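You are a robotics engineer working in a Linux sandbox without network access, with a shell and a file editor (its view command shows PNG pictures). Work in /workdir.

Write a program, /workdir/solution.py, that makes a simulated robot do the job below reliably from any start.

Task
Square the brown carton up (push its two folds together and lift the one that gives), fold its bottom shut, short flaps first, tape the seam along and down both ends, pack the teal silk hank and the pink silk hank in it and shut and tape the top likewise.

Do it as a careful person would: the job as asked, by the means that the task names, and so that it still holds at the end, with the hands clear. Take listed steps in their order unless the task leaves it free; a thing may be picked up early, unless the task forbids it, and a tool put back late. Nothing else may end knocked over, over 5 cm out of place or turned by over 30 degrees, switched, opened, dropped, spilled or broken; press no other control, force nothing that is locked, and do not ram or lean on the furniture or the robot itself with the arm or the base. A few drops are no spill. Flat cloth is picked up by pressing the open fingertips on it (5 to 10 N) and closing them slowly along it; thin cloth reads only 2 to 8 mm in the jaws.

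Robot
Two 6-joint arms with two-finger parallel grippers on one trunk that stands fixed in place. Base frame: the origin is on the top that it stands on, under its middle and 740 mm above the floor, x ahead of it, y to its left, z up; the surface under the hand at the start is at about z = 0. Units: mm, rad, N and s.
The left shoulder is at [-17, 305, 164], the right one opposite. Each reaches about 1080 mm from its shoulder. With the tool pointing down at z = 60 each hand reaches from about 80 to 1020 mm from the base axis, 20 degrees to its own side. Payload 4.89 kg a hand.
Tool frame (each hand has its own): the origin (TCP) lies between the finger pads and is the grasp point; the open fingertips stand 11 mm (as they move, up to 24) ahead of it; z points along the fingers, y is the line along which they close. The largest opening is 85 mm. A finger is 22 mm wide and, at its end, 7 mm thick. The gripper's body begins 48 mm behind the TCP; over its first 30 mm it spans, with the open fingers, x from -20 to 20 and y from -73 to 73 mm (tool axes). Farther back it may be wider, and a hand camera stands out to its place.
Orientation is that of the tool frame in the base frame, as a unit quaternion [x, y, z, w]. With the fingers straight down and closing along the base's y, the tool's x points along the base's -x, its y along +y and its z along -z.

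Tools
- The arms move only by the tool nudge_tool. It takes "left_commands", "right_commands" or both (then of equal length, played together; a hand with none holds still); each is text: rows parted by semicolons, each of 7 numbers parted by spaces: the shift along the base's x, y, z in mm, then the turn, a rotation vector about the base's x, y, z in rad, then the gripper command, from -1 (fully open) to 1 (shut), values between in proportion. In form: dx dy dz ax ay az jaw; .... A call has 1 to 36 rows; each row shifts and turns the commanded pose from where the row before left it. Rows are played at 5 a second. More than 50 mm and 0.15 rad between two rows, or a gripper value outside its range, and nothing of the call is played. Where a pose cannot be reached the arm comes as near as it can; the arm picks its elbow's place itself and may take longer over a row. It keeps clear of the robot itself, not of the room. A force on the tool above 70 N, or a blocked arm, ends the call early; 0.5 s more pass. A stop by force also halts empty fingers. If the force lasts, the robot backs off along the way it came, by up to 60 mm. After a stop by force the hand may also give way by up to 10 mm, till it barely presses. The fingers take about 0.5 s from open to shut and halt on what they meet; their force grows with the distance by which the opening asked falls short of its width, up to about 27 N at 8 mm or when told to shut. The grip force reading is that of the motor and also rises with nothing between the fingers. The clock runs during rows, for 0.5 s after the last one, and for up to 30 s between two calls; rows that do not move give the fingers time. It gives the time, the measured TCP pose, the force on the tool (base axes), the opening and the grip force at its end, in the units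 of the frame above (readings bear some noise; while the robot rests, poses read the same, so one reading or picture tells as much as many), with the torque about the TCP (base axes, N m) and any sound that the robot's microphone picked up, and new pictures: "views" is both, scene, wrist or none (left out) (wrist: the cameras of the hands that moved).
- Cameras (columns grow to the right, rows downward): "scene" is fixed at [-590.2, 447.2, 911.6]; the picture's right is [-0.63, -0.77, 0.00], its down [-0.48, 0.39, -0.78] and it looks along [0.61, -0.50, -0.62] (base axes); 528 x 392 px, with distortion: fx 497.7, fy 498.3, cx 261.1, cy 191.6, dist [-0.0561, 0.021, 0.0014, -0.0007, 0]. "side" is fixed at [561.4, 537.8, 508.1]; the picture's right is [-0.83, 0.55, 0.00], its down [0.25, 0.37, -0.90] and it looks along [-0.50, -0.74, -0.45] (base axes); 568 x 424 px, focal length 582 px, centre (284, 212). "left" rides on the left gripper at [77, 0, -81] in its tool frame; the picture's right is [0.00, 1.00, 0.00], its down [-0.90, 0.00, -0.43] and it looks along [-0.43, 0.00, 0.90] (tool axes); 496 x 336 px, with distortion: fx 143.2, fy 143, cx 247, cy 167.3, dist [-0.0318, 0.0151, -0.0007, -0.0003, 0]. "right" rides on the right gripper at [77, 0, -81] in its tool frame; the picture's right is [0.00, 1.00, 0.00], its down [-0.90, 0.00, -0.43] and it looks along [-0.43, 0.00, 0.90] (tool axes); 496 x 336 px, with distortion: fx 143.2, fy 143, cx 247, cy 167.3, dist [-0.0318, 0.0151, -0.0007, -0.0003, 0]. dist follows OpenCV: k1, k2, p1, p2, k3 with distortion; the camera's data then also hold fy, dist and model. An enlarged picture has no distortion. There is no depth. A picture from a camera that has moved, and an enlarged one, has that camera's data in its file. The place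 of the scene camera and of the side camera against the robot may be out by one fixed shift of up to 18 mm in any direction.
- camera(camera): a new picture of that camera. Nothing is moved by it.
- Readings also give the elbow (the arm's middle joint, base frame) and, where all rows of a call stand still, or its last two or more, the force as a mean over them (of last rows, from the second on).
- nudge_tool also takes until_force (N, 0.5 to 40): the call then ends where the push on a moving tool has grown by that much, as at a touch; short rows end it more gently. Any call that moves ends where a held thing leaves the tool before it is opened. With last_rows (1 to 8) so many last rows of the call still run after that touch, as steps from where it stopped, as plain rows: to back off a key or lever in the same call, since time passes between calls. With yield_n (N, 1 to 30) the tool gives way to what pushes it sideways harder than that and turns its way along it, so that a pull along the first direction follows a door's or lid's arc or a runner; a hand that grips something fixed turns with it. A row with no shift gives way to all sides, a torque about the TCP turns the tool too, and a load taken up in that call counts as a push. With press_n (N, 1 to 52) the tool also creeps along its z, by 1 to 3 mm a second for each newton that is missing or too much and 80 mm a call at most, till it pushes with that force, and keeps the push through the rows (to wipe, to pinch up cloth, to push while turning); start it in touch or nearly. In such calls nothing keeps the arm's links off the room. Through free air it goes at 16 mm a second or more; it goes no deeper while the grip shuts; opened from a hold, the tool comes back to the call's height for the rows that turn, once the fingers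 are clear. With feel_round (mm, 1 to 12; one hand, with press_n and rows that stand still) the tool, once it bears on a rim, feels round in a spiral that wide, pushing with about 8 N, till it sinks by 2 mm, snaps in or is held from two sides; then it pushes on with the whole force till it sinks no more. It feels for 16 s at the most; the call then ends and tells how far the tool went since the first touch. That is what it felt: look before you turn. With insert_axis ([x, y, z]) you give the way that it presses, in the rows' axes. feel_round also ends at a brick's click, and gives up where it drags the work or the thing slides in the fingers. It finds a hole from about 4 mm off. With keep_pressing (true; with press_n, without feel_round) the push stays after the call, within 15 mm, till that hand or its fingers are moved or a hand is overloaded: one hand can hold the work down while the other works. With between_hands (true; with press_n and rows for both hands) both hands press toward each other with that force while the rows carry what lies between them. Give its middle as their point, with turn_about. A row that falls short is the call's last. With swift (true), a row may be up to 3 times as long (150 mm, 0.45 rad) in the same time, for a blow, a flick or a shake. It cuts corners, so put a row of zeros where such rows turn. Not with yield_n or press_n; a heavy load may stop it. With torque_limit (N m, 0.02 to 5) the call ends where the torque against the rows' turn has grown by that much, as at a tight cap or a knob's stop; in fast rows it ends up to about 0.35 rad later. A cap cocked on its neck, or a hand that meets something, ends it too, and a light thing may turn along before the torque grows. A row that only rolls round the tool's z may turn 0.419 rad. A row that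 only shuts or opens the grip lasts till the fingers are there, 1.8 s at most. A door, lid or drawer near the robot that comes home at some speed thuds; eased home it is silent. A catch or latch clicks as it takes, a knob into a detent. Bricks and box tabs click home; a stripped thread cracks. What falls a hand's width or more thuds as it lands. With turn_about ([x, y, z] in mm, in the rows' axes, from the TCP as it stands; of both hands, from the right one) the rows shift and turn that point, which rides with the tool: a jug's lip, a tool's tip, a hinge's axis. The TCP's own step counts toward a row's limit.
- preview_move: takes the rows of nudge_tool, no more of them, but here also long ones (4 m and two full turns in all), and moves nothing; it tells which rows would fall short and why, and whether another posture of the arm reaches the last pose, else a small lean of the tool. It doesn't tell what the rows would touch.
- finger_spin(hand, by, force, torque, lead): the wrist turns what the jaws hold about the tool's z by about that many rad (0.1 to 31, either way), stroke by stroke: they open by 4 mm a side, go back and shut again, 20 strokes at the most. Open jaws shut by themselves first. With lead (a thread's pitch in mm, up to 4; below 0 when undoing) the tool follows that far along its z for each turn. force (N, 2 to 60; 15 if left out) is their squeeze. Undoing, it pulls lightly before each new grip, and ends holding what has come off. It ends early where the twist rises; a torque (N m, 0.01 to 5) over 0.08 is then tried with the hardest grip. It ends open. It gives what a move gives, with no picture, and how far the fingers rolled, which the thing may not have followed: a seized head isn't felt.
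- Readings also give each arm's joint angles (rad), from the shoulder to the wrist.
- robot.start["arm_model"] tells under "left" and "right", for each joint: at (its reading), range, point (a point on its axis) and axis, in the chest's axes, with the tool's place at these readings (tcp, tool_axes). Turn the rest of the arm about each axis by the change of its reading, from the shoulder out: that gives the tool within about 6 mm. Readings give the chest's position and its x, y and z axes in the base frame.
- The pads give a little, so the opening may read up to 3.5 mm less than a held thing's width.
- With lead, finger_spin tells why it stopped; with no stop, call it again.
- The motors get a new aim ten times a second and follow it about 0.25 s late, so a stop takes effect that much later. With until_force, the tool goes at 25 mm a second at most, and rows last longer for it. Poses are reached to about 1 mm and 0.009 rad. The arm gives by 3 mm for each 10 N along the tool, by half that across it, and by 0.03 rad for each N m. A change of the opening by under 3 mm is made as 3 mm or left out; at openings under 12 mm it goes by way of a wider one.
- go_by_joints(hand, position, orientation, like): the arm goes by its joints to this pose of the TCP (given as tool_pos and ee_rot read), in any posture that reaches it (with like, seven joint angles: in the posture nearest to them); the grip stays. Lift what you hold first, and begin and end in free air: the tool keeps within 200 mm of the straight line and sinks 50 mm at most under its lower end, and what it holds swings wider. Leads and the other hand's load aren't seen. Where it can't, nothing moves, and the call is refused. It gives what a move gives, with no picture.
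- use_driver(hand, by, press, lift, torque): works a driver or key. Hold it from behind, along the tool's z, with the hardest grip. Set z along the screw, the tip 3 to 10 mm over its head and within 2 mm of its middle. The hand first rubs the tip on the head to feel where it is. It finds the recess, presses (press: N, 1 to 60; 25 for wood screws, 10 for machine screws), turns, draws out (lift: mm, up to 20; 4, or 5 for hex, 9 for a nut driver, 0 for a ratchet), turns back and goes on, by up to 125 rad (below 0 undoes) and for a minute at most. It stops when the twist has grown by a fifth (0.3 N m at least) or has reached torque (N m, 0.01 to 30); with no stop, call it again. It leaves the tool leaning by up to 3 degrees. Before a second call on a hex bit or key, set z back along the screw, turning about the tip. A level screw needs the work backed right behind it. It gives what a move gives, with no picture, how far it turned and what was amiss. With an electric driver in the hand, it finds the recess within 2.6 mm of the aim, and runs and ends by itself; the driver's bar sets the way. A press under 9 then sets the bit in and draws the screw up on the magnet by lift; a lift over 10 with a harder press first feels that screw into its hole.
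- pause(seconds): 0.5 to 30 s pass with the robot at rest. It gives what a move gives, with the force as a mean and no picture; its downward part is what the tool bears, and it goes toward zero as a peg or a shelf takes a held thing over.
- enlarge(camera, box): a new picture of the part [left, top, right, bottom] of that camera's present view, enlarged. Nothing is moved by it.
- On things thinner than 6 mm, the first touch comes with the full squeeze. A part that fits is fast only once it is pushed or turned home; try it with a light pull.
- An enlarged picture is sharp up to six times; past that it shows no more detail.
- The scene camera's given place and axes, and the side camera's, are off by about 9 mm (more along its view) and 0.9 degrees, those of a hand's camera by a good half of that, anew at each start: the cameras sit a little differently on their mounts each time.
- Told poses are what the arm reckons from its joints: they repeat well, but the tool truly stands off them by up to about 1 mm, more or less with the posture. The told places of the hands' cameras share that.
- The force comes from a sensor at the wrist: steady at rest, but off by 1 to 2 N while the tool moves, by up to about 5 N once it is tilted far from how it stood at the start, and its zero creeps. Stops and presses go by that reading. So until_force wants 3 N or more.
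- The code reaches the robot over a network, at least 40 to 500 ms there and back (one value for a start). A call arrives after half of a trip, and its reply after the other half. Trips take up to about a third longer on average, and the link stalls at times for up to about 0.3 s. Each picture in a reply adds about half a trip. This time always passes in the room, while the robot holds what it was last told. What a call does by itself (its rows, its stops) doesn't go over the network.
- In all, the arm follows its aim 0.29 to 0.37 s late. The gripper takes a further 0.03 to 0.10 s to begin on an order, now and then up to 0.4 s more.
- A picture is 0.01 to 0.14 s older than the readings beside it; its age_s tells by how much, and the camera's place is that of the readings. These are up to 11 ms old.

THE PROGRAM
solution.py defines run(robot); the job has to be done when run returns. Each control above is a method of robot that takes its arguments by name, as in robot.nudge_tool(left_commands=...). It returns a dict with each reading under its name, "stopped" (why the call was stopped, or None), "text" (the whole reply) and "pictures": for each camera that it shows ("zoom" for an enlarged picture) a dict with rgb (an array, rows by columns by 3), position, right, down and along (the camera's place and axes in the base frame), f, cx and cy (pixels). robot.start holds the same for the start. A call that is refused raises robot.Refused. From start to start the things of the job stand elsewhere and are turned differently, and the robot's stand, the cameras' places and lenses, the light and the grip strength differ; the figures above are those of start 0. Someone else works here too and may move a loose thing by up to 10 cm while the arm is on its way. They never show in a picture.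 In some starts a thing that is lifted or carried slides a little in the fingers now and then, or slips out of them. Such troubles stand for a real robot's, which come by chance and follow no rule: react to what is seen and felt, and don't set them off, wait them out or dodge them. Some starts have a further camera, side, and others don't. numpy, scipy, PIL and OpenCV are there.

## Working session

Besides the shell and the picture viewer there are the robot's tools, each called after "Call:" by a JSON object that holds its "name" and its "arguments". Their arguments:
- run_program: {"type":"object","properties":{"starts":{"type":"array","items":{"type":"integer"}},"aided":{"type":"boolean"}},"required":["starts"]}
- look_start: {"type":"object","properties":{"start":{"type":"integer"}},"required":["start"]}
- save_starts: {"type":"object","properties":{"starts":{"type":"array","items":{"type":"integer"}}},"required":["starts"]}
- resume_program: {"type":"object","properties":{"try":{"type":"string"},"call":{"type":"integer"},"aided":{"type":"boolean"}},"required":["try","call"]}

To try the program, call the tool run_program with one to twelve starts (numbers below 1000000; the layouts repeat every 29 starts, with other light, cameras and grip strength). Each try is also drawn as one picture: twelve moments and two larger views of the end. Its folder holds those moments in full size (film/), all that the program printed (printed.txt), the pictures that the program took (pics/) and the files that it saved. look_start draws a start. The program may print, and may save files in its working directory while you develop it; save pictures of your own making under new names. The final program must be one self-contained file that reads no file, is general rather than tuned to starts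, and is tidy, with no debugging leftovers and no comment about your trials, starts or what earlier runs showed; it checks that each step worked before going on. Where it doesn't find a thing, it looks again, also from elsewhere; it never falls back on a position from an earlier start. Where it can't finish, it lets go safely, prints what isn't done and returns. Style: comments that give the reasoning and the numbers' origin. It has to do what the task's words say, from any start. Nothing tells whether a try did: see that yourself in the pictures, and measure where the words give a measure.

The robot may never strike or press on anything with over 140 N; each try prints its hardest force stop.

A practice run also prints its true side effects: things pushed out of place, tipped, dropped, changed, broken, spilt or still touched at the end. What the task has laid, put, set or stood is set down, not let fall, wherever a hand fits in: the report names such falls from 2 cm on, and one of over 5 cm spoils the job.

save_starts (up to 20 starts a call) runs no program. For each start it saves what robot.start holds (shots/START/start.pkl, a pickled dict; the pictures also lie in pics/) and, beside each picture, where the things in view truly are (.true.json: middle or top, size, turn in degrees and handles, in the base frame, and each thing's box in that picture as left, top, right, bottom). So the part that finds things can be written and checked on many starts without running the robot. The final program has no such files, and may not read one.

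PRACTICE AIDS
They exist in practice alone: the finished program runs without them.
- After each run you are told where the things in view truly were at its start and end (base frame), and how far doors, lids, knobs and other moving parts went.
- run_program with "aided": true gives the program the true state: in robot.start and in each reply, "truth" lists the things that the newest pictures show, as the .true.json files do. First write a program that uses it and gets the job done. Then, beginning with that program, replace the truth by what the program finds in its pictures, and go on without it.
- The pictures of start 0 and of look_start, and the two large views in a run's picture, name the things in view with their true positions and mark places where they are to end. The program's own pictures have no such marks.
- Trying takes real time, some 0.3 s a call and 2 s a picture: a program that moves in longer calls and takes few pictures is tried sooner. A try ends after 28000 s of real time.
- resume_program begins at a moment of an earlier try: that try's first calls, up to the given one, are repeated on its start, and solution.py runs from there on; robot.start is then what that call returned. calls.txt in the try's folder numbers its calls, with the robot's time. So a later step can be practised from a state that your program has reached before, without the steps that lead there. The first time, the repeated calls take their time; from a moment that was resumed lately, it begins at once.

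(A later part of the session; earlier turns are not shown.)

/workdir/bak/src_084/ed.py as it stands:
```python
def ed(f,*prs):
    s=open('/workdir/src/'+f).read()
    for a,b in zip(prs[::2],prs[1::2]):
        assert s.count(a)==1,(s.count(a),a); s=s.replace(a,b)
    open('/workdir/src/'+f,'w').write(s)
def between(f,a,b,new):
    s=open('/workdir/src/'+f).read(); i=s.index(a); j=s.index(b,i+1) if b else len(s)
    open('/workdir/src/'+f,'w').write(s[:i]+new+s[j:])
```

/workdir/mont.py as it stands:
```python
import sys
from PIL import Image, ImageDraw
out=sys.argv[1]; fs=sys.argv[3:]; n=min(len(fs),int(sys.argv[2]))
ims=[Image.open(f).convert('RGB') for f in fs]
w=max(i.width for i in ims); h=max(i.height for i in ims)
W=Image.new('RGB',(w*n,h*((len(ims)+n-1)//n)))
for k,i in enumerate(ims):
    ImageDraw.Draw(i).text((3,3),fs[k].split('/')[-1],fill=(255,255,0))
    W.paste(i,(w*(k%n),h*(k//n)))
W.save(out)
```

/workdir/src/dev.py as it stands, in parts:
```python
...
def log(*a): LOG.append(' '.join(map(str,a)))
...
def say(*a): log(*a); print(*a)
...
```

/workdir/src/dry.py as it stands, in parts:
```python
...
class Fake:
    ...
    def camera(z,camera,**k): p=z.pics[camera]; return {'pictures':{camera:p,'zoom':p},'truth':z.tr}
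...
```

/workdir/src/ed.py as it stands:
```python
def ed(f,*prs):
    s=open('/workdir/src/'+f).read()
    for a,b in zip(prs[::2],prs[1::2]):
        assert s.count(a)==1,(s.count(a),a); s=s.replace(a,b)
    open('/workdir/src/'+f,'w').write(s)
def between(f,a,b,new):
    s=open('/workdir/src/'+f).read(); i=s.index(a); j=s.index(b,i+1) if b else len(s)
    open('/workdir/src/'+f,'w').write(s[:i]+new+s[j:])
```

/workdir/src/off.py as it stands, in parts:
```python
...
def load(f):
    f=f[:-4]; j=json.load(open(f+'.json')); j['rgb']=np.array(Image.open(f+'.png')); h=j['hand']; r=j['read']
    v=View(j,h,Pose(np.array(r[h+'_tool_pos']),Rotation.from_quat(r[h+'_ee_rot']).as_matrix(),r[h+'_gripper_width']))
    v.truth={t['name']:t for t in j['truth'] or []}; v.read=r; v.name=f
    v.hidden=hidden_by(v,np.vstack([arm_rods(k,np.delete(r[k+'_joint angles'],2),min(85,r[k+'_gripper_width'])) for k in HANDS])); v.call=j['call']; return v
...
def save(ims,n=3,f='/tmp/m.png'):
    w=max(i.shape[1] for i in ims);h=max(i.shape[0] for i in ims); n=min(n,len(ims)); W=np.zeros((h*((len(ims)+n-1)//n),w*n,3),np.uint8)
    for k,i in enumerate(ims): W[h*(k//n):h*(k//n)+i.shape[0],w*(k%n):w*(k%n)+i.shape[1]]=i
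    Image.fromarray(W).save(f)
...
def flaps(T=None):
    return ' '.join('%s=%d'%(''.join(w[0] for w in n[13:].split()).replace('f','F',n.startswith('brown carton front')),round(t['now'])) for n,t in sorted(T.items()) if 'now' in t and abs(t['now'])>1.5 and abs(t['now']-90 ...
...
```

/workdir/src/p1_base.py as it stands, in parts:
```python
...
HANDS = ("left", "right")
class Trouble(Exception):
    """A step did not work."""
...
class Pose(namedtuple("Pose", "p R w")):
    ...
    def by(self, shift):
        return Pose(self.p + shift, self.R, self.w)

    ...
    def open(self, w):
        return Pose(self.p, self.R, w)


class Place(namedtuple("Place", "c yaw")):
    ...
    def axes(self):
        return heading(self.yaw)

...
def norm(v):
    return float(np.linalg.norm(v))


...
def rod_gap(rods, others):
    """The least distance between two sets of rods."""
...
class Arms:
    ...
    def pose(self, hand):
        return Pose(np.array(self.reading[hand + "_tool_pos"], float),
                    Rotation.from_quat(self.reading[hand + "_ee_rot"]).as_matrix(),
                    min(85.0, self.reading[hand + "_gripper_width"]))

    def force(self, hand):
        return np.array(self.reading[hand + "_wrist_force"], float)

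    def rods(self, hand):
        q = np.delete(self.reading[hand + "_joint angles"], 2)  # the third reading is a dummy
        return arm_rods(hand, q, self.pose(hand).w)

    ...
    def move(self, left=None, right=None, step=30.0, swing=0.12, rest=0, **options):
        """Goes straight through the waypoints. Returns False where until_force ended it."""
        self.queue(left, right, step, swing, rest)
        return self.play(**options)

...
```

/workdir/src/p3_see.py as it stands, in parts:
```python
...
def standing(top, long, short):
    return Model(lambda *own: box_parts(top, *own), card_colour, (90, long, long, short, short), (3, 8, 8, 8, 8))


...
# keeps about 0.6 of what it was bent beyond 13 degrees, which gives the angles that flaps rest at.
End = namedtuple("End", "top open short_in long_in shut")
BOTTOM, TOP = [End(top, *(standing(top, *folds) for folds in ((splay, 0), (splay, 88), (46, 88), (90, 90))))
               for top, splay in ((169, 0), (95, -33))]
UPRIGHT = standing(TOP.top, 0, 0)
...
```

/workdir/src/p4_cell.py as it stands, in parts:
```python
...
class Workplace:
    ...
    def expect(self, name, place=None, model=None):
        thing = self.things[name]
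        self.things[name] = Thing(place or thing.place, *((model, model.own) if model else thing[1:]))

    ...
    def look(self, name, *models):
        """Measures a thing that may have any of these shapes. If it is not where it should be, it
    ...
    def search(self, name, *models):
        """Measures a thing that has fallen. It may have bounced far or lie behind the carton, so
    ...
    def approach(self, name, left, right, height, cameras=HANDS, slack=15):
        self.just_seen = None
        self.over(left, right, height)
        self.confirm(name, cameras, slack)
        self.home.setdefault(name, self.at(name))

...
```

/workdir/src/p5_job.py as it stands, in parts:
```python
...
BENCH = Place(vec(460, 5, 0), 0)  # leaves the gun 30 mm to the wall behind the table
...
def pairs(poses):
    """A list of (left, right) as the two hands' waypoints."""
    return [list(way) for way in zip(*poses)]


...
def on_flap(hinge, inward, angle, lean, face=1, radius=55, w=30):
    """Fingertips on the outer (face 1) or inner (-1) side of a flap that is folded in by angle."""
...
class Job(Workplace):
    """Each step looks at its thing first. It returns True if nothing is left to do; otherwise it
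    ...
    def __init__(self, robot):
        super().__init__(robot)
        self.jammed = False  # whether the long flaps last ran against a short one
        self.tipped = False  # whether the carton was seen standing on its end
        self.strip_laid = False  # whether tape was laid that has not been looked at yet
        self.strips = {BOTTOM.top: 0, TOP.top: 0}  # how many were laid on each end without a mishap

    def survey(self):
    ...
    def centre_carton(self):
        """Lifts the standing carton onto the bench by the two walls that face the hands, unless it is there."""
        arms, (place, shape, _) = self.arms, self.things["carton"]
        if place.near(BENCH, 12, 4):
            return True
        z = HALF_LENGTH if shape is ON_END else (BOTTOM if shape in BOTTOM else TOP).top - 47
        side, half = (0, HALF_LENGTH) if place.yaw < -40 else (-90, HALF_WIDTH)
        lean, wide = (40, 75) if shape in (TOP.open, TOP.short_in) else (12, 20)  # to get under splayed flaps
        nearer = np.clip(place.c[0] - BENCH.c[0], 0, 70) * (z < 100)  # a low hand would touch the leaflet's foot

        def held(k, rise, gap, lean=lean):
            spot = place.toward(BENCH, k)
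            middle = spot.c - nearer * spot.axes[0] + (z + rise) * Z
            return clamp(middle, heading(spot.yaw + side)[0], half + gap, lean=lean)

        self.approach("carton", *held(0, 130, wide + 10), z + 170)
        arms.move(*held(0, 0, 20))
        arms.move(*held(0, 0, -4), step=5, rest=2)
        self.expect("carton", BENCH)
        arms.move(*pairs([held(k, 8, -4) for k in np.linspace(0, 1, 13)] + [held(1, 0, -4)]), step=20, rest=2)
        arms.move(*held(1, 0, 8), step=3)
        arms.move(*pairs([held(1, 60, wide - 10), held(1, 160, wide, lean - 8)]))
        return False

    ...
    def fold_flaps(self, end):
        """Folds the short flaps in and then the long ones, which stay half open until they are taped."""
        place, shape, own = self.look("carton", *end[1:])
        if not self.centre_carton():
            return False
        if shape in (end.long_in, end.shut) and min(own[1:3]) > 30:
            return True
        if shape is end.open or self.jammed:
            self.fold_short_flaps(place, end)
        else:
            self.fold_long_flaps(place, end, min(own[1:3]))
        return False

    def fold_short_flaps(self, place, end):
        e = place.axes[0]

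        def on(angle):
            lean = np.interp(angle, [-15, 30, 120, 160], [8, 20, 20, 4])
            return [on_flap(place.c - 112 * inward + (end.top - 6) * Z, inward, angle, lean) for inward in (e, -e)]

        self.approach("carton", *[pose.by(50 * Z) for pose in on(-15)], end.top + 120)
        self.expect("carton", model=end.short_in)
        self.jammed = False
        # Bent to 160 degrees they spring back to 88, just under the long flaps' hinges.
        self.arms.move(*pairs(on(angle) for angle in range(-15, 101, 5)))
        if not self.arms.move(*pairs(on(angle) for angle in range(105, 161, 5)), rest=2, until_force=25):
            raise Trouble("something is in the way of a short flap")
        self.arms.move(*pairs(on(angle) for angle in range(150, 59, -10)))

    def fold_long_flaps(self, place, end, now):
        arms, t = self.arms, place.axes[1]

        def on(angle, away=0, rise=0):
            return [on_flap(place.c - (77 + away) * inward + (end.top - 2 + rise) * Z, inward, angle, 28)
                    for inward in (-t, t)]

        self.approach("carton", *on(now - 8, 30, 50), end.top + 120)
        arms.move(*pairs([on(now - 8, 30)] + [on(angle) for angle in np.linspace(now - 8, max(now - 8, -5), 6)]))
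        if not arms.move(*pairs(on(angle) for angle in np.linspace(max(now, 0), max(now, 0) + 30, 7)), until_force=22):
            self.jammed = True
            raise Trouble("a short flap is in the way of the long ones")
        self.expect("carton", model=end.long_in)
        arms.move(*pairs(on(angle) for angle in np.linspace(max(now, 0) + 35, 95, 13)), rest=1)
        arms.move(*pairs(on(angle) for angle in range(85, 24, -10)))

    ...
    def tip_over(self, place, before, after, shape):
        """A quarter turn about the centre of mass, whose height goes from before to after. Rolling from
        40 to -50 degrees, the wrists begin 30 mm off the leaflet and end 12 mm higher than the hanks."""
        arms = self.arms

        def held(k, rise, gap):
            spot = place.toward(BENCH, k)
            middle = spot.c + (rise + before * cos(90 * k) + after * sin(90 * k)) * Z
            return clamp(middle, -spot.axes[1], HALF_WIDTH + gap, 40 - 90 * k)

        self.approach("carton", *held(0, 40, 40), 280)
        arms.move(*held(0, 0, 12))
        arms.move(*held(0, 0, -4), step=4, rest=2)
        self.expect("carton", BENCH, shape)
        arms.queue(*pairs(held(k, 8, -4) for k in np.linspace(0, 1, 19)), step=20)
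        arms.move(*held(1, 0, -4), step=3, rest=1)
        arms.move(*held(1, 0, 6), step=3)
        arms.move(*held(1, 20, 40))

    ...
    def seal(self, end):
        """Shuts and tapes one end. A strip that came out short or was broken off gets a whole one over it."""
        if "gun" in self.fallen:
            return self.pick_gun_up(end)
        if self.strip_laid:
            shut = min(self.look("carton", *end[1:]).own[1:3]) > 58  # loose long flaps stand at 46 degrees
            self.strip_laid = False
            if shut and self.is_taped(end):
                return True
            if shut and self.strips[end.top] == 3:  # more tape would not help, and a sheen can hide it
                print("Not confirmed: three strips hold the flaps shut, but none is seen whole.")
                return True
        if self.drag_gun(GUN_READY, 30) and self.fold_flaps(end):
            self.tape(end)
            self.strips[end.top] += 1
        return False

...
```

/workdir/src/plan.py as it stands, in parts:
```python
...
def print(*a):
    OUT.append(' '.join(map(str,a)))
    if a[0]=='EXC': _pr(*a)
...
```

View /tmp/m.png

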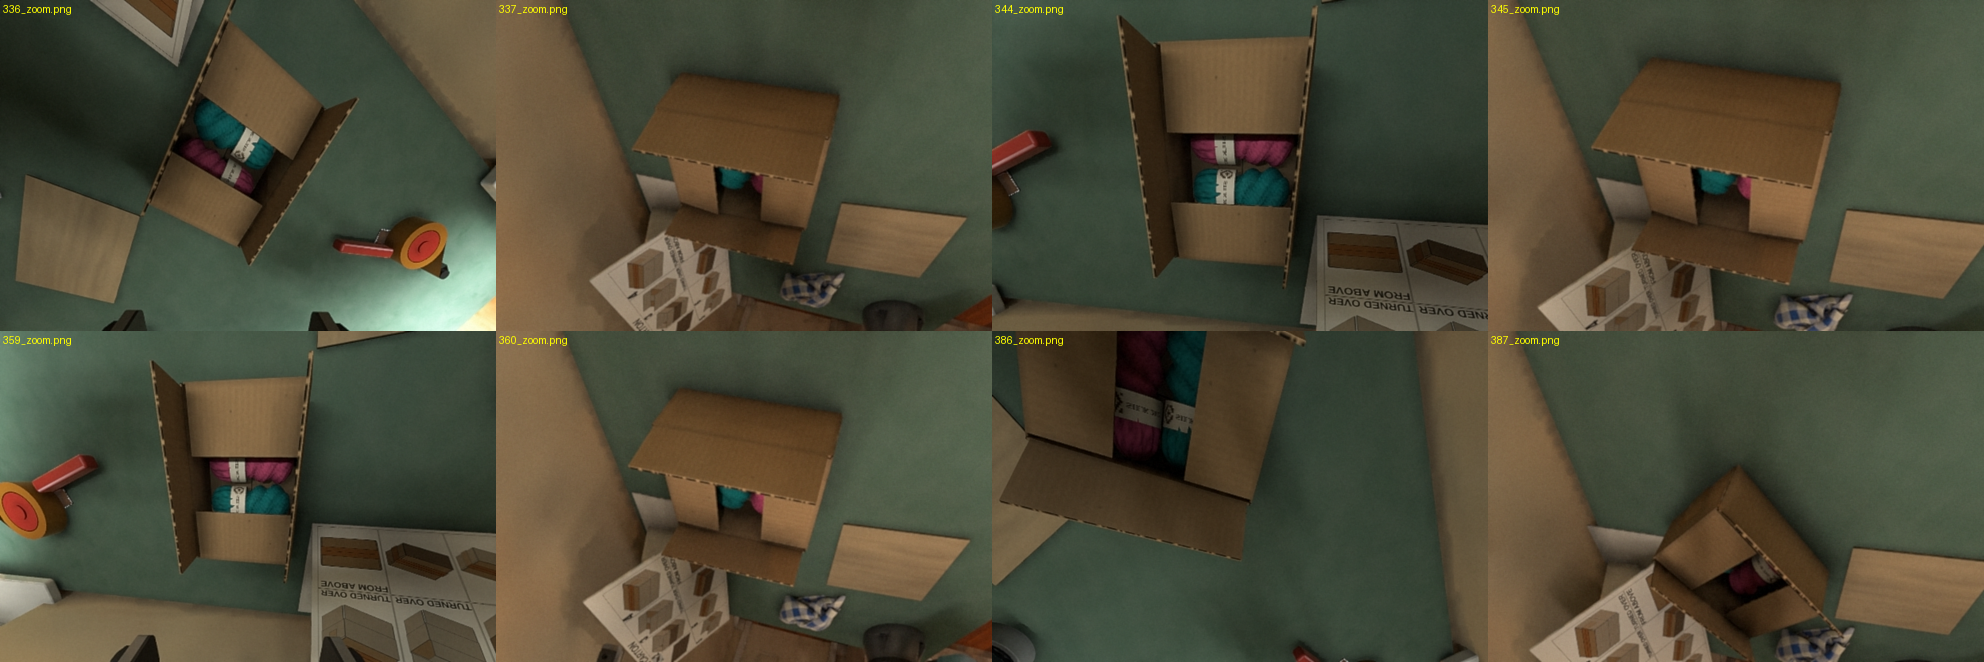

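Call:
{"name": "run_program", "arguments": {"starts": [2009,2012], "aided": true}}

```text
start 2009: the program ran to its end; ended at 858 s after 434 calls; force stops 0; side effects: none; picture: runs/090_start2009/film.png
truly, at the start (base frame, mm): teal silk hank middle [187.0, 208.0, 27.0], turned 5.0 degrees; brown carton inside top [168.0, -72.0, 79.0], turned -95.0 degrees; pink silk hank middle [195.0, 123.0, 27.0], turned 5.0 degrees; carton leaflet middle [504.0, -201.0, 133.0], turned -94.0 degrees; brown carton front top flap middle [291.0, -82.0, 2.0], turned to 0.0 degrees (shut 90.0, open 0.0); brown carton left top flap middle [290.0, -47.0, 8.0], turned to 0.0 degrees (shut 90.0, open 0.0); brown carton back top flap middle [278.0, -232.0, 11.0], turned to 0.0 degrees (shut 90.0, open 0.0); brown carton right top flap middle [271.0, -266.0, 4.0], turned to -0.0 degrees (shut 90.0, open 0.0); brown carton left wall middle [211.0, -40.0, 8.0], turned to 2.0 degrees (shut 90.0, open 0.0); blue towel middle [290.0, 366.0, 26.0], its own corners [[234.0, 280.0, 9.0], [267.0, 335.0, 1.0], [325.0, 450.0, 1.0], [230.0, 330.0, 14.0]], 16% lying open; brown carton back wall middle [195.0, -224.0, 11.0], turned to 178.0 degrees (shut 90.0, open 0.0); brown carton right wall middle [192.0, -260.0, 4.0], turned to 2.0 degrees (shut 90.0, open 0.0); brown carton left bottom flap middle [131.0, -33.0, 8.0], turned to 0.0 degrees (shut 90.0, open 0.0); brown carton front bottom flap middle [124.0, -68.0, 2.0], turned to 0.0 degrees (shut 90.0, open 0.0); brown carton back bottom flap middle [111.0, -217.0, 11.0], turned to 0.0 degrees (shut 90.0, open 0.0)
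truly, at the end (base frame, mm): brown carton middle [235.0, -177.0, 47.0], turned -180.0 degrees; teal silk hank middle [264.0, -98.0, 27.0], turned 91.0 degrees; brown carton inside top [235.0, -100.0, 8.0], turned -180.0 degrees; pink silk hank middle [203.0, -100.0, 28.0], turned 90.0 degrees; carton leaflet middle [505.0, -204.0, 133.0], turned -94.0 degrees; blue towel middle [291.0, 369.0, 21.0], its own corners [[232.0, 279.0, 9.0], [267.0, 335.0, 1.0], [323.0, 449.0, 1.0], [224.0, 342.0, 1.0]], 18% lying open; order board middle [191.0, 165.0, 3.0], turned -85.0 degrees; brown carton left top flap middle [308.0, -100.0, 89.0], turned to 90.0 degrees (shut 90.0, open 0.0)
truly, parts that move: brown carton front top flap turns from 90 (shut) to 0 (open) degrees: 0 at the start, -70.5 to 90.3 on the way, 90.3 at the end; brown carton left top flap turns from 90 (shut) to 0 (open) degrees: 0 at the start, 0 to 159.6 on the way, 90 at the end; brown carton back top flap turns from 90 (shut) to 0 (open) degrees: 0 at the start, -65.7 to 90.3 on the way, 90.3 at the end; brown carton right top flap turns from 90 (shut) to 0 (open) degrees: -0 at the start, -0 to 159.6 on the way, 90 at the end; brown carton left wall turns from 90 (shut) to 0 (open) degrees: 2 at the start, 2 to 134.9 on the way, 89.6 at the end; brown carton back wall turns from 90 (shut) to 0 (open) degrees: 178 at the start, 45.1 to 178 on the way, 90.4 at the end; brown carton right wall turns from 90 (shut) to 0 (open) degrees: 2 at the start, 2 to 134.9 on the way, 89.6 at the end; brown carton left bottom flap turns from 90 (shut) to 0 (open) degrees: 0 at the start, 0 to 162.4 on the way, 89.7 at the end

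start 2012: the program ran to its end; ended at 822 s after 380 calls; force stops 0; side effects: none; picture: runs/090_start2012/film.png
truly, at the start (base frame, mm): brown carton middle [182.0, -116.0, 2.0], turned -78.0 degrees; teal silk hank middle [189.0, 113.0, 27.0], turned 152.0 degrees; brown carton inside top [143.0, -124.0, 79.0], turned -78.0 degrees; pink silk hank middle [228.0, 190.0, 27.0], turned 152.0 degrees; carton leaflet middle [481.0, -208.0, 133.0], turned -87.0 degrees
truly, at the end (base frame, mm): brown carton middle [203.0, -186.0, 47.0], turned -179.0 degrees; teal silk hank middle [232.0, -108.0, 28.0], turned 91.0 degrees; brown carton inside top [201.0, -110.0, 8.0], turned -179.0 degrees; pink silk hank middle [172.0, -111.0, 27.0], turned -89.0 degrees; carton leaflet middle [485.0, -211.0, 133.0], turned -88.0 degrees; blue towel middle [291.0, 369.0, 21.0], its own corners [[232.0, 279.0, 9.0], [267.0, 335.0, 1.0], [324.0, 449.0, 1.0], [225.0, 342.0, 1.0]], 18% lying open; order board middle [209.0, 152.0, 3.0], turned 62.0 degrees
truly, parts that move: brown carton right top flap turns from 90 (shut) to 0 (open) degrees: -0 at the start, -0 to 163.7 on the way, 90 at the end; brown carton back top flap turns from 90 (shut) to 0 (open) degrees: 0 at the start, -65.4 to 90.3 on the way, 90.3 at the end; brown carton back wall turns from 90 (shut) to 0 (open) degrees: 178 at the start, 45.2 to 178 on the way, 90.5 at the end; brown carton back bottom flap turns from 90 (shut) to 0 (open) degrees: 0 at the start, 0 to 90.3 on the way, 90 at the end; brown carton left top flap turns from 90 (shut) to 0 (open) degrees: 0 at the start, 0 to 154.9 on the way, 90 at the end; brown carton front top flap turns from 90 (shut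) to 0 (open) degrees: 0 at the start, -70.7 to 90.3 on the way, 90.3 at the end; brown carton left wall turns from 90 (shut) to 0 (open) degrees: 2 at the start, 2 to 134.8 on the way, 89.5 at the end; brown carton front bottom flap turns from 90 (shut) to 0 (open) degrees: 0 at the start, 0 to 90.3 on the way, 90 at the end
```

```bash
cd /workdir/src; W=200 ./show
```

```text
== runs/090_start2009
0#1 1#19 2#37 3#111 4#132
  TROUBLE#168 Dropped('the right hand lost what it held') [('seal', 1640), ('tape', 1711)]
   style 250 (0, 0, 0, 0, 1) (-70, 0, 0) 5#205 6#251
  TROUBLE#282 Trouble('the fingers met something on their way to the pink hank') [('pack', 1746), ('lay_hank', 1769)] 7#312 8#336
  grip#364 [-200.6   33.1    3.2   47.3]
  grip#368 [-200.7   32.8    3.3   47.2] 9#381 10#399 11#416
END 434 858s 
== runs/090_start2012
0#1 1#19 2#37 3#110 4#131 5#177 6#212 7#258 8#294 9#326 10#344 11#362
END 380 822s 
16:57:46
```

```bash
cd /workdir/runs; sed -n '/^6:pack/,/^8:seal/p' 090_start2009/log.txt | grep -E 'look|near|TROUB|lay_hank:1769|changed' | cut -c1-150; cd 089_start2009/pics; ls *.png | sed -n '62,110p' | tr '\n' ' '; python3 /workdir/mont.py /tmp/m0.png 8 $(ls *.png | awk -F_ '$1>235 && $1<330'); python3 -c "
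from PIL import Image
i=Image.open('/tmp/m0.png'); i.resize((i.width//2,i.height//2),Image.LANCZOS).save('/tmp/m.png')"
```

```text
  look#255  teal hank [187, 207, -174, 30, -1, 3] err[-0.2, -1.5, 0.9] s0.80/0.54 d0.6 
  look#259  pink hank [195, 121, -174, 28, -1, 3] err[-0.5, -1.8, 0.5] s0.84/0.56 d0.5 
  near#262  teal hank [186, 206, -176, 33, 0, 3] err[-0.9, -1.9, -0.7] s0.81/0.57 d0.7 
#263 520.7 attempt:1906/pack:1746/lay_hank:1769 l[ 0.7 -0.4  0.1] w73 
#264 522.8 attempt:1906/pack:1746/lay_hank:1769 l[ 1.5 -0.9  3.3] w48 
  look#271  TOP.open [460, 5, 0, 91, -26, -30, 0, 0] err[0.1, 0.5, 0.0] s0.97/0.92 d0.3 btf=-27 Ftf=-28
  look#274  teal hank [486, 6, -89, 35, 0, 3] err[-1.0, -1.1, -0.2] s0.84/0.64 d0.6 
  look#278  pink hank [195, 121, -174, 28, -1, 3] err[-0.1, -2.0, 0.5] s0.82/0.59 d0.5 
  near#281  pink hank [194, 121, -176, 34, 0, 2] err[-1.0, -2.4, -0.6] s0.80/0.61 d0.6 
#282 555.6 attempt:1906/pack:1746/lay_hank:1769 l[ 0.1 -1.7  1.9] w72 row 13 (left hand): the force on the tool changed by as much as 
  TROUBLE#282 Trouble('the fingers met something on their way to the pink hank') [('pack', 1746), ('lay_hank', 1769)]
  look#287  TOP.open [461, 6, 0, 90, -26, -31, 0, 0] err[0.3, 0.7, 0.1] s0.96/0.89 d0.4 btf=-27 Ftf=-28
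  look#290  teal hank [486, 6, -89, 34, 0, 3] err[-1.0, -1.1, -0.1] s0.84/0.61 d0.6 
  look#294  pink hank [211, 170, -177, 28, 0, 3] err[-0.2, -1.5, 0.7] s0.82/0.59 d0.7 
  near#297  pink hank [210, 170, -179, 34, 0, 2] err[-1.4, -1.7, -0.5] s0.80/0.62 d0.6 
#298 579.3 attempt:1906/pack:1746/lay_hank:1769 l[ 0.4 -0.4  0.2] w72 
#299 580.8 attempt:1906/pack:1746/lay_hank:1769 l[ 0.  -0.7  3.1] w48 
  look#306  TOP.open [465, 5, 0, 91, -26, -30, 0, 0] err[-0.1, 0.6, -0.0] s0.97/0.93 d0.3 btf=-27 Ftf=-28
  look#309  teal hank [496, 6, -89, 35, 0, 3] err[-0.4, -1.2, 0.4] s0.84/0.60 d0.6 
  look#312  pink hank [433, 5, -90, 35, -1, 2] err[-1.0, -0.4, -0.3] s0.88/0.61 d0.5 
  look#315  TOP.open [465, 5, 0, 91, -26, -30, 0, 0] err[-0.2, 0.7, -0.0] s0.97/0.93 d0.3 btf=-27 Ftf=-28
  near#319  TOP.open [465, 4, 2, 89, -25, -25, 0, 0] err[-0.6, 0.5, 1.7] s1.00/0.85 d0.5 btf=-27 Ftf=-28
  look#325  TOP.short_in [465, 5, 0, 90, -26, -30, 85, 84] err[-0.4, 0.6, 0.0] s0.97/0.85 d0.4 btf=-27 Ftf=-28 ltf=85 rtf=85
  near#329  TOP.short_in [467, 6, 0, 88, -27, -27, 85, 84] err[1.7, 1.5, -0.4] s0.88/0.74 d0.6 btf=-27 Ftf=-28 ltf=85 rtf=85
  look#336  TOP.long_in [464, 3, 0, 91, 47, 45, 76, 88] err[-1.5, -1.0, -0.4] s0.96/0.78 d0.2 btf=46 Ftf=46 ltf=87 rtf=87
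207_zoom.png 208_zoom.png 211_zoom.png 212_zoom.png 216_zoom.png 217_zoom.png 224_zoom.png 225_zoom.png 229_zoom.png 230_zoom.png 238_zoom.png 239_zoom.png 243_zoom.png 244_zoom.png 249_zoom.png 250_zoom.png 252_zoom.png 254_zoom.png 257_zoom.png 259_zoom.png 262_zoom.png 271_zoom.png 272_zoom.png 274_zoom.png 275_zoom.png 277_zoom.png 279_zoom.png 282_zoom.png 291_zoom.png 292_zoom.png 294_zoom.png 295_zoom.png 297_zoom.png 298_zoom.png 300_zoom.png 301_zoom.png 305_zoom.png 306_zoom.png 311_zoom.png 312_zoom.png 315_zoom.png 316_zoom.png 323_zoom.png 324_zoom.png 327_zoom.png 328_zoom.png 336_zoom.png 337_zoom.png 339_zoom.png 
```

View /tmp/m.png

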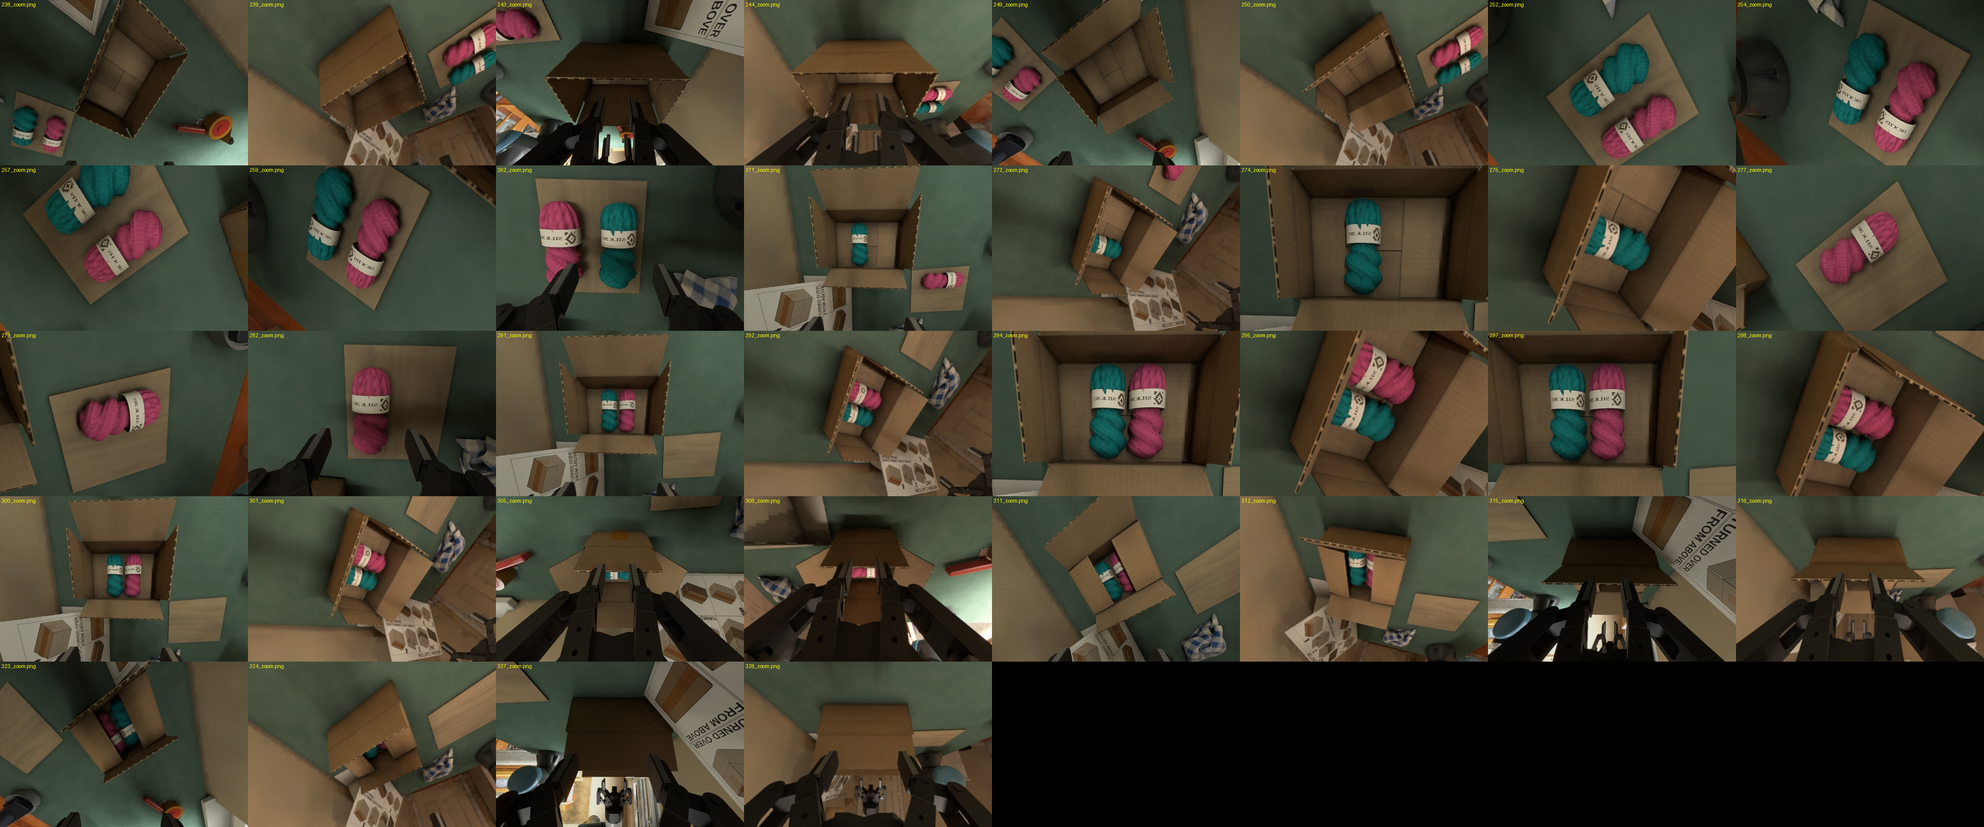

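```bash
cd /workdir/runs; cat > /tmp/sf.py <<'E'
import glob,re,json,numpy as np
from collections import defaultdict
A=defaultdict(list)
for r in sorted(glob.glob('/workdir/runs/0[6-9]*_start*')+glob.glob('/workdir/runs/1*_start*')):
    try: L=open(r+'/log.txt').read().split('\n')
    except: continue
    for i,l in enumerate(L):
        if 'look#' in l and any('fold_short_flaps' in x for x in L[i-2:i]):
            n=int(re.search(r'look#(\d+)',l).group(1)); end='top' if 'TOP' in l else 'bottom'
            T={}
            for f in glob.glob(r+'/v%03d*.json'%n)+glob.glob(r+'/v%03d*.json'%(n-1)):
                for t in json.load(open(f))['truth'] or []: T[t['name']]=t
            a=[T.get('brown carton %s %s flap'%(s,end),{}).get('now',np.nan) for s in('left','right')]
            nxt=[x for x in L[i:i+22] if 'fold_long' in x][:6]
            jam=any('changed' in x for x in nxt)
            f=max([0]+[np.linalg.norm(np.array(v.split(),float)) for x in nxt[:4] for v in re.findall(r'\[([^\]]*)\] w',x)])
            A[end].append((round(np.nanmin(a),1),round(np.nanmax(a),1),jam,round(f),r[14:]))
for k,v in A.items():
    v=[x for x in v if x[0]==x[0]]
    print(k,len(v),np.percentile([x[0] for x in v],[5,25,50,75,95]),np.percentile([x[1] for x in v],[5,25,50,75,95]))
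    for x in sorted(v)[:8]: print('  ',*x)
    print('  jams',[x for x in v if x[2]])
E
python3 /tmp/sf.py 2>/dev/null; cd /workdir/src; sed -n '/^def arm_rods/,/^def room/p' p1_base.py | head -90
```

```text
bottom 52 [83.42 84.75 86.   86.7  87.5 ] [86.7   87.675 88.5   89.4   91.045]
   82.4 88.0 False 19 090_start2012
   83.1 90.2 False 15 084_start1025
   83.2 86.3 False 11 090_start2009
   83.6 89.4 False 10 079_start215
   83.8 91.1 False 8 074_start107
   83.9 91.1 False 13 079_start209
   84.1 88.3 False 11 082_start1015
   84.1 88.8 False 8 061_start7
  jams []
top 52 [78.3   85.45  86.2   87.    87.935] [86.355 87.375 88.2   89.2   93.7  ]
   69.9 98.1 True 5 084_start1031
   72.6 103.4 True 6 084_start1031
   72.8 104.5 True 6 084_start1031
   82.8 87.6 False 19 090_start2012
   83.0 87.8 False 13 088_start1031
   84.5 88.8 False 6 082_start1008
   84.5 89.7 False 4 084_start1026
   84.7 84.9 False 6 090_start2009
  jams [(np.float64(69.9), np.float64(98.1), True, 5, '084_start1031'), (np.float64(72.6), np.float64(103.4), True, 6, '084_start1031'), (np.float64(72.8), np.float64(104.5), True, 6, '084_start1031')]
def arm_rods(hand, q, w):
    """The arm as rods with round ends, rows of (end, end, radius): foot, shoulder, upper arm,
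    elbow, forearm, three for the wrist and gripper, the camera, and two for each finger."""
    (foot, shoulder, elbow, fore, w0, w1, w2, tcp), R = forward(hand, q)
    side, x, y, z = unit(shoulder - foot), *R.T
    rods = [(foot - 130 * Z, foot + 30 * Z, 66), (foot, shoulder + 20 * side, 62), (shoulder, elbow, 50),
            (elbow + 20 * side, fore, 60), (fore, w0, 42), (w0 - 15 * side, w1, 42),
            (w1 - 20 * unit(w2 - w1), w2, 42), (w2 - 20 * z, tcp - 105 * z, 40),
            (tcp + 40 * x - 105 * z, tcp + 85 * x - 97 * z, 22)]
    for s in (-y, y):
        rods += [(tcp + s * (w / 2 + 12) - 32 * z, tcp + 45 * s - 70 * z, 19),
                 (tcp + s * (w / 2 + 4) + (tip_length(w) - 8) * z, tcp + s * (w / 2 + 6) - 20 * z, 9)]
    return np.array([np.r_[a, b, r] for a, b, r in rods])


def rod_points(rods, count=21):
    along = np.linspace(0, 1, count)[None, :, None]
    points = rods[:, None, :3] * (1 - along) + rods[:, None, 3:6] * along
    return points.reshape(-1, 3), np.repeat(rods[:, 6], count)


def rod_gap(rods, others):
    """The least distance between two sets of rods."""
    points, radii = rod_points(rods)
    span = others[:, 3:6] - others[:, :3]
    offset = points[:, None] - others[:, :3]
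    along = np.clip((offset * span).sum(2) / ((span * span).sum(1) + 1e-9), 0, 1)
    return (np.linalg.norm(offset - along[..., None] * span, axis=2) - others[:, 6] - radii[:, None]).min()


def faces_of(parts):
    return [ConvexHull(part).equations for part in parts]


def solid_gap(rods, solids):
    """The least distance between rods and convex solids, given by their faces; near an edge it reads too small."""
    points, radii = rod_points(rods)
    return min((((points @ faces[:, :3].T + faces[:, 3]).max(1) - radii).min() for faces in solids), default=np.inf)


# The fixed surroundings: the table's edges, the wall behind it, the post between the arms and the window sill.
TABLE_MIN, TABLE_MAX = vec(-60, -900), vec(740, 510)
FIXTURES = np.array([[0, 0, 0, 0, 0, 1200, 35.0], [715, -520, 25, 715, -900, 25, 32]])


def wall_gap(rods):
    return (TABLE_MAX[0] + 2 - rods[:, [0, 3]].max(1) - rods[:, 6]).min()


def room(hand, pose, obstacles=FIXTURES):
```

```bash
cd /workdir/src; cat > e.py <<'E'
STOP=8
def fsf(self, place, end):
    e = place.axes[0]; arms=self.arms
    def on(angle):
        lean = np.interp(angle, [-15, 30, 120, 168], [8, 20, 20, 0])
        return [on_flap(place.c - 112 * inward + (end.top - 6) * Z, inward, angle, lean) for inward in (e, -e)]
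    self.approach("carton", *[pose.by(50 * Z) for pose in on(-15)], end.top + 120)
    self.expect("carton", model=end.short_in)
    arms.move(*pairs(on(angle) for angle in range(-15, 101, 5)))
    def ang():
        SPY.camera(camera='left'); SPY.camera(camera='right'); return [SPY.T['brown carton %s top flap'%s]['now'] for s in('left','right')]
    for top in (160,163,166,169,172):
        ok=arms.move(*pairs(on(angle) for angle in np.linspace(105, top, 13)), rest=2, until_force=25)
        f=[arms.force(h) for h in HANDS]; a=ang(); g=rod_gap(arms.rods('left')[2:],arms.rods('right')[2:])
        arms.move(*pairs(on(angle) for angle in range(150, 59, -10)))
        say(top,ok,*f,a,'rest',ang(),'gap',round(g))
Job.fold_short_flaps=fsf
E
./mk 090_start2012 258
```

```text
(no output)
```

Call:
{"name": "resume_program", "arguments": {"try": "090_start2012", "call": 258, "aided": true}}

```text
start 2012: the program ran to its end; ended at 644 s after 54 calls; force stops 0; side effects: none; picture: runs/091_start2012/film.png
truly, at the start (base frame, mm): brown carton middle [182.0, -116.0, 2.0], turned -78.0 degrees; teal silk hank middle [189.0, 113.0, 27.0], turned 152.0 degrees; brown carton inside top [143.0, -124.0, 79.0], turned -78.0 degrees; pink silk hank middle [228.0, 190.0, 27.0], turned 152.0 degrees; carton leaflet middle [481.0, -208.0, 133.0], turned -87.0 degrees
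truly, at the end (base frame, mm): brown carton middle [465.0, -68.0, 47.0], turned 179.0 degrees; teal silk hank middle [498.0, 9.0, 28.0], turned 89.0 degrees; brown carton inside top [467.0, 8.0, 8.0], turned 179.0 degrees; pink silk hank middle [437.0, 8.0, 27.0], turned -91.0 degrees; red tape gun middle [499.0, -420.0, 29.0], turned -70.0 degrees; brown carton back top flap middle [467.0, 58.0, 119.0], turned to 46.3 degrees (shut 90.0, open 0.0); blue towel middle [291.0, 369.0, 21.0], its own corners [[232.0, 279.0, 9.0], [267.0, 335.0, 1.0], [324.0, 449.0, 1.0], [225.0, 342.0, 1.0]], 18% lying open; carton leaflet middle [622.0, 325.0, 133.0], turned -90.0 degrees; brown carton back wall middle [468.0, 85.0, 47.0], turned to 90.5 degrees (shut 90.0, open 0.0); brown carton right top flap middle [392.0, 11.0, 81.0], turned to 102.9 degrees (shut 90.0, open 0.0); brown carton front top flap middle [466.0, -41.0, 120.0], turned to 46.1 degrees (shut 90.0, open 0.0); order board middle [209.0, 152.0, 3.0], turned 62.0 degrees; brown carton right wall middle [355.0, 11.0, 47.0], turned to 89.5 degrees (shut 90.0, open 0.0); brown carton left top flap middle [541.0, 6.0, 82.0], turned to 100.9 degrees (shut 90.0, open 0.0)
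truly, parts that move: brown carton right top flap turns from 90 (shut) to 0 (open) degrees: -0 at the start, -0 to 172 on the way, 102.9 at the end; brown carton back top flap turns from 90 (shut) to 0 (open) degrees: 0 at the start, -65.4 to 91 on the way, 46.3 at the end; brown carton back wall turns from 90 (shut) to 0 (open) degrees: 178 at the start, 45.2 to 178 on the way, 90.5 at the end; brown carton back bottom flap turns from 90 (shut) to 0 (open) degrees: 0 at the start, 0 to 90.3 on the way, 90 at the end; brown carton left top flap turns from 90 (shut) to 0 (open) degrees: 0 at the start, 0 to 169.9 on the way, 100.9 at the end; brown carton front top flap turns from 90 (shut) to 0 (open) degrees: 0 at the start, -70.7 to 90.9 on the way, 46.1 at the end; brown carton left wall turns from 90 (shut) to 0 (open) degrees: 2 at the start, 2 to 134.8 on the way, 89.5 at the end; brown carton front bottom flap turns from 90 (shut) to 0 (open) degrees: 0 at the start, 0 to 90.3 on the way, 90 at the end
```

```bash
cd /workdir/runs; R=$(ls -d *_start2012 | tail -1); grep -v '^ *$' $R/printed.txt | cut -c1-200 | head; grep fold_long $R/log.txt | cut -c1-150
```

```text
7:fold_flaps#258
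160 True [2.5 0.  3.8] [-1.6  1.6  1.8] [156.2, 161.8] rest [85.1, 88.5] gap 24
163 True [ 2.2 -1.3  2.6] [-1.7  0.3  2.4] [159.6, 165.6] rest [91.4, 95.0] gap 19
166 True [2.1 0.1 2.2] [-1.3  0.1  2.1] [163.0, 167.6] rest [95.4, 98.6] gap 14
169 True [2.6 0.  2.3] [-1.7  1.9  0.9] [166.5, 170.0] rest [98.5, 101.2] gap 12
172 True [ 4.4 -0.5  2.9] [-1.9  0.9  1.6] [169.9, 172.0] rest [101.1, 103.1] gap 13
END 311 644s btf=46 Ftf=46 ltf=101 rtf=103
#300 621.1 906/fold_flaps:1537/fold_long_flaps:1563 l[0.4 0.3 1.7] w30 r[0.9 1.4 0.1] w30 
#301 622.3 906/fold_flaps:1537/fold_long_flaps:1563 l[0.5 0.3 1.7] w30 r[1.  1.3 0.4] w30 
#304 625.5 906/fold_flaps:1537/fold_long_flaps:1564 l[0.1 3.5 0.3] w30 r[ 0.4 -2.1 -1. ] w30 
#305 627.9 906/fold_flaps:1537/fold_long_flaps:1565 l[0.6 4.4 0.8] w30 r[ 0.6 -4.1 -0.1] w30 
#306 631.5 906/fold_flaps:1537/fold_long_flaps:1569 l[-0.4  4.4 10.8] w31 r[-0.3 -3.3  7.8] w30 
#307 633.7 906/fold_flaps:1537/fold_long_flaps:1570 l[ 0.2 -0.4  1.5] w30 r[ 0.7  1.2 -0.5] w30 
```

```bash
cd /workdir/src; : > e.py; cat > /tmp/e1.py <<'E'
exec(open('ed.py').read())
ed('p3_see.py','''End = namedtuple("End", "top open short_in long_in shut")
BOTTOM, TOP = [End(top, *(standing(top, *folds) for folds in ((splay, 0), (splay, 88), (46, 88), (90, 90))))
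''','''End = namedtuple("End", "top open short_in long_upright long_in shut")
BOTTOM, TOP = [End(top, *(standing(top, *folds) for folds in ((splay, 0), (splay, 88), (0, 88), (46, 88), (90, 90))))
''')
ed('p5_job.py','''        self.jammed = False  # whether the long flaps last ran against a short one
        self.tipped = False  # whether the carton was seen standing on its end
        self.strip_laid = False  # whether tape was laid that has not been looked at yet
        self.strips = {BOTTOM.top: 0, TOP.top: 0}  # how many were laid on each end without a mishap
''','''        self.pairs_folded = 0  # how many pairs of flaps were folded without a mishap, at the carton's upper end
        self.strips = 0  # and how many strips were laid there
        self.strip_laid = False  # whether tape was laid that has not been looked at yet
        self.tipped = False  # whether the carton was seen standing on its end
''')
ed('p5_job.py','self.strips[end.top] == 3','self.strips == 3','self.strips[end.top] += 1','self.strips += 1')
ed('p5_job.py','''        place, shape, own = self.look("carton", *end[1:])
        if not self.centre_carton():
            return False
        if shape in (end.long_in, end.shut) and min(own[1:3]) > 30:
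            return True
        if shape is end.open or self.jammed:
''','''        folded = (end.long_in, end.shut) if self.pairs_folded == 2 else ()  # flaps do not fold by themselves
        place, shape, own = self.look("carton", end.open, end.short_in, end.long_upright, *folded)
        if not self.centre_carton():
            return False
        if shape in folded and min(own[1:3]) > 30:
            return True
        if shape is end.open or not self.pairs_folded:
''')
ed('p5_job.py','''[-15, 30, 120, 160], [8, 20, 20, 4])''','''[-15, 30, 120, 165], [8, 20, 20, 1.5])''')
ed('p5_job.py','''        self.jammed = False
        # Bent to 160 degrees they spring back to 88, just under the long flaps' hinges.
''','''        # Bent to 165 degrees they spring back to level; 8 degrees higher they would jam the long flaps.
''','range(105, 161, 5)','range(105, 166, 5)','''            raise Trouble("something is in the way of a short flap")
''','''            raise Trouble("something is in the way of a short flap")
        self.pairs_folded = 1
''','''            self.jammed = True
''','''            self.pairs_folded = 0
''','''        self.expect("carton", model=end.long_in)
''','''        self.expect("carton", model=end.long_in)
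        self.pairs_folded = 2
''','''        self.expect("carton", BENCH, shape)
''','''        self.expect("carton", BENCH, shape)
        self.pairs_folded = self.strips = 0
''','''        lean, wide = (40, 75) if shape in (TOP.open, TOP.short_in) else (12, 20)  # to get under splayed flaps
''','''        splayed = shape in (TOP.open, TOP.short_in, TOP.long_upright)
        lean, wide = (40, 75) if splayed else (12, 20)  # to get under the flaps
''')
E
python3 /tmp/e1.py; grep -n jammed p5_job.py; cd /workdir/runs/089_start2012/pics; ls *.png | wc -l;  python3 /workdir/mont.py /tmp/m0.png 10 $(ls *.png | awk -F_ '$1>140' | awk 'NR%3==0' | head -70); python3 -c "
from PIL import Image
i=Image.open('/tmp/m0.png'); i.resize((i.width*2//5,i.height*2//5),Image.LANCZOS).save('/tmp/m.png')"
```

```text
212
```

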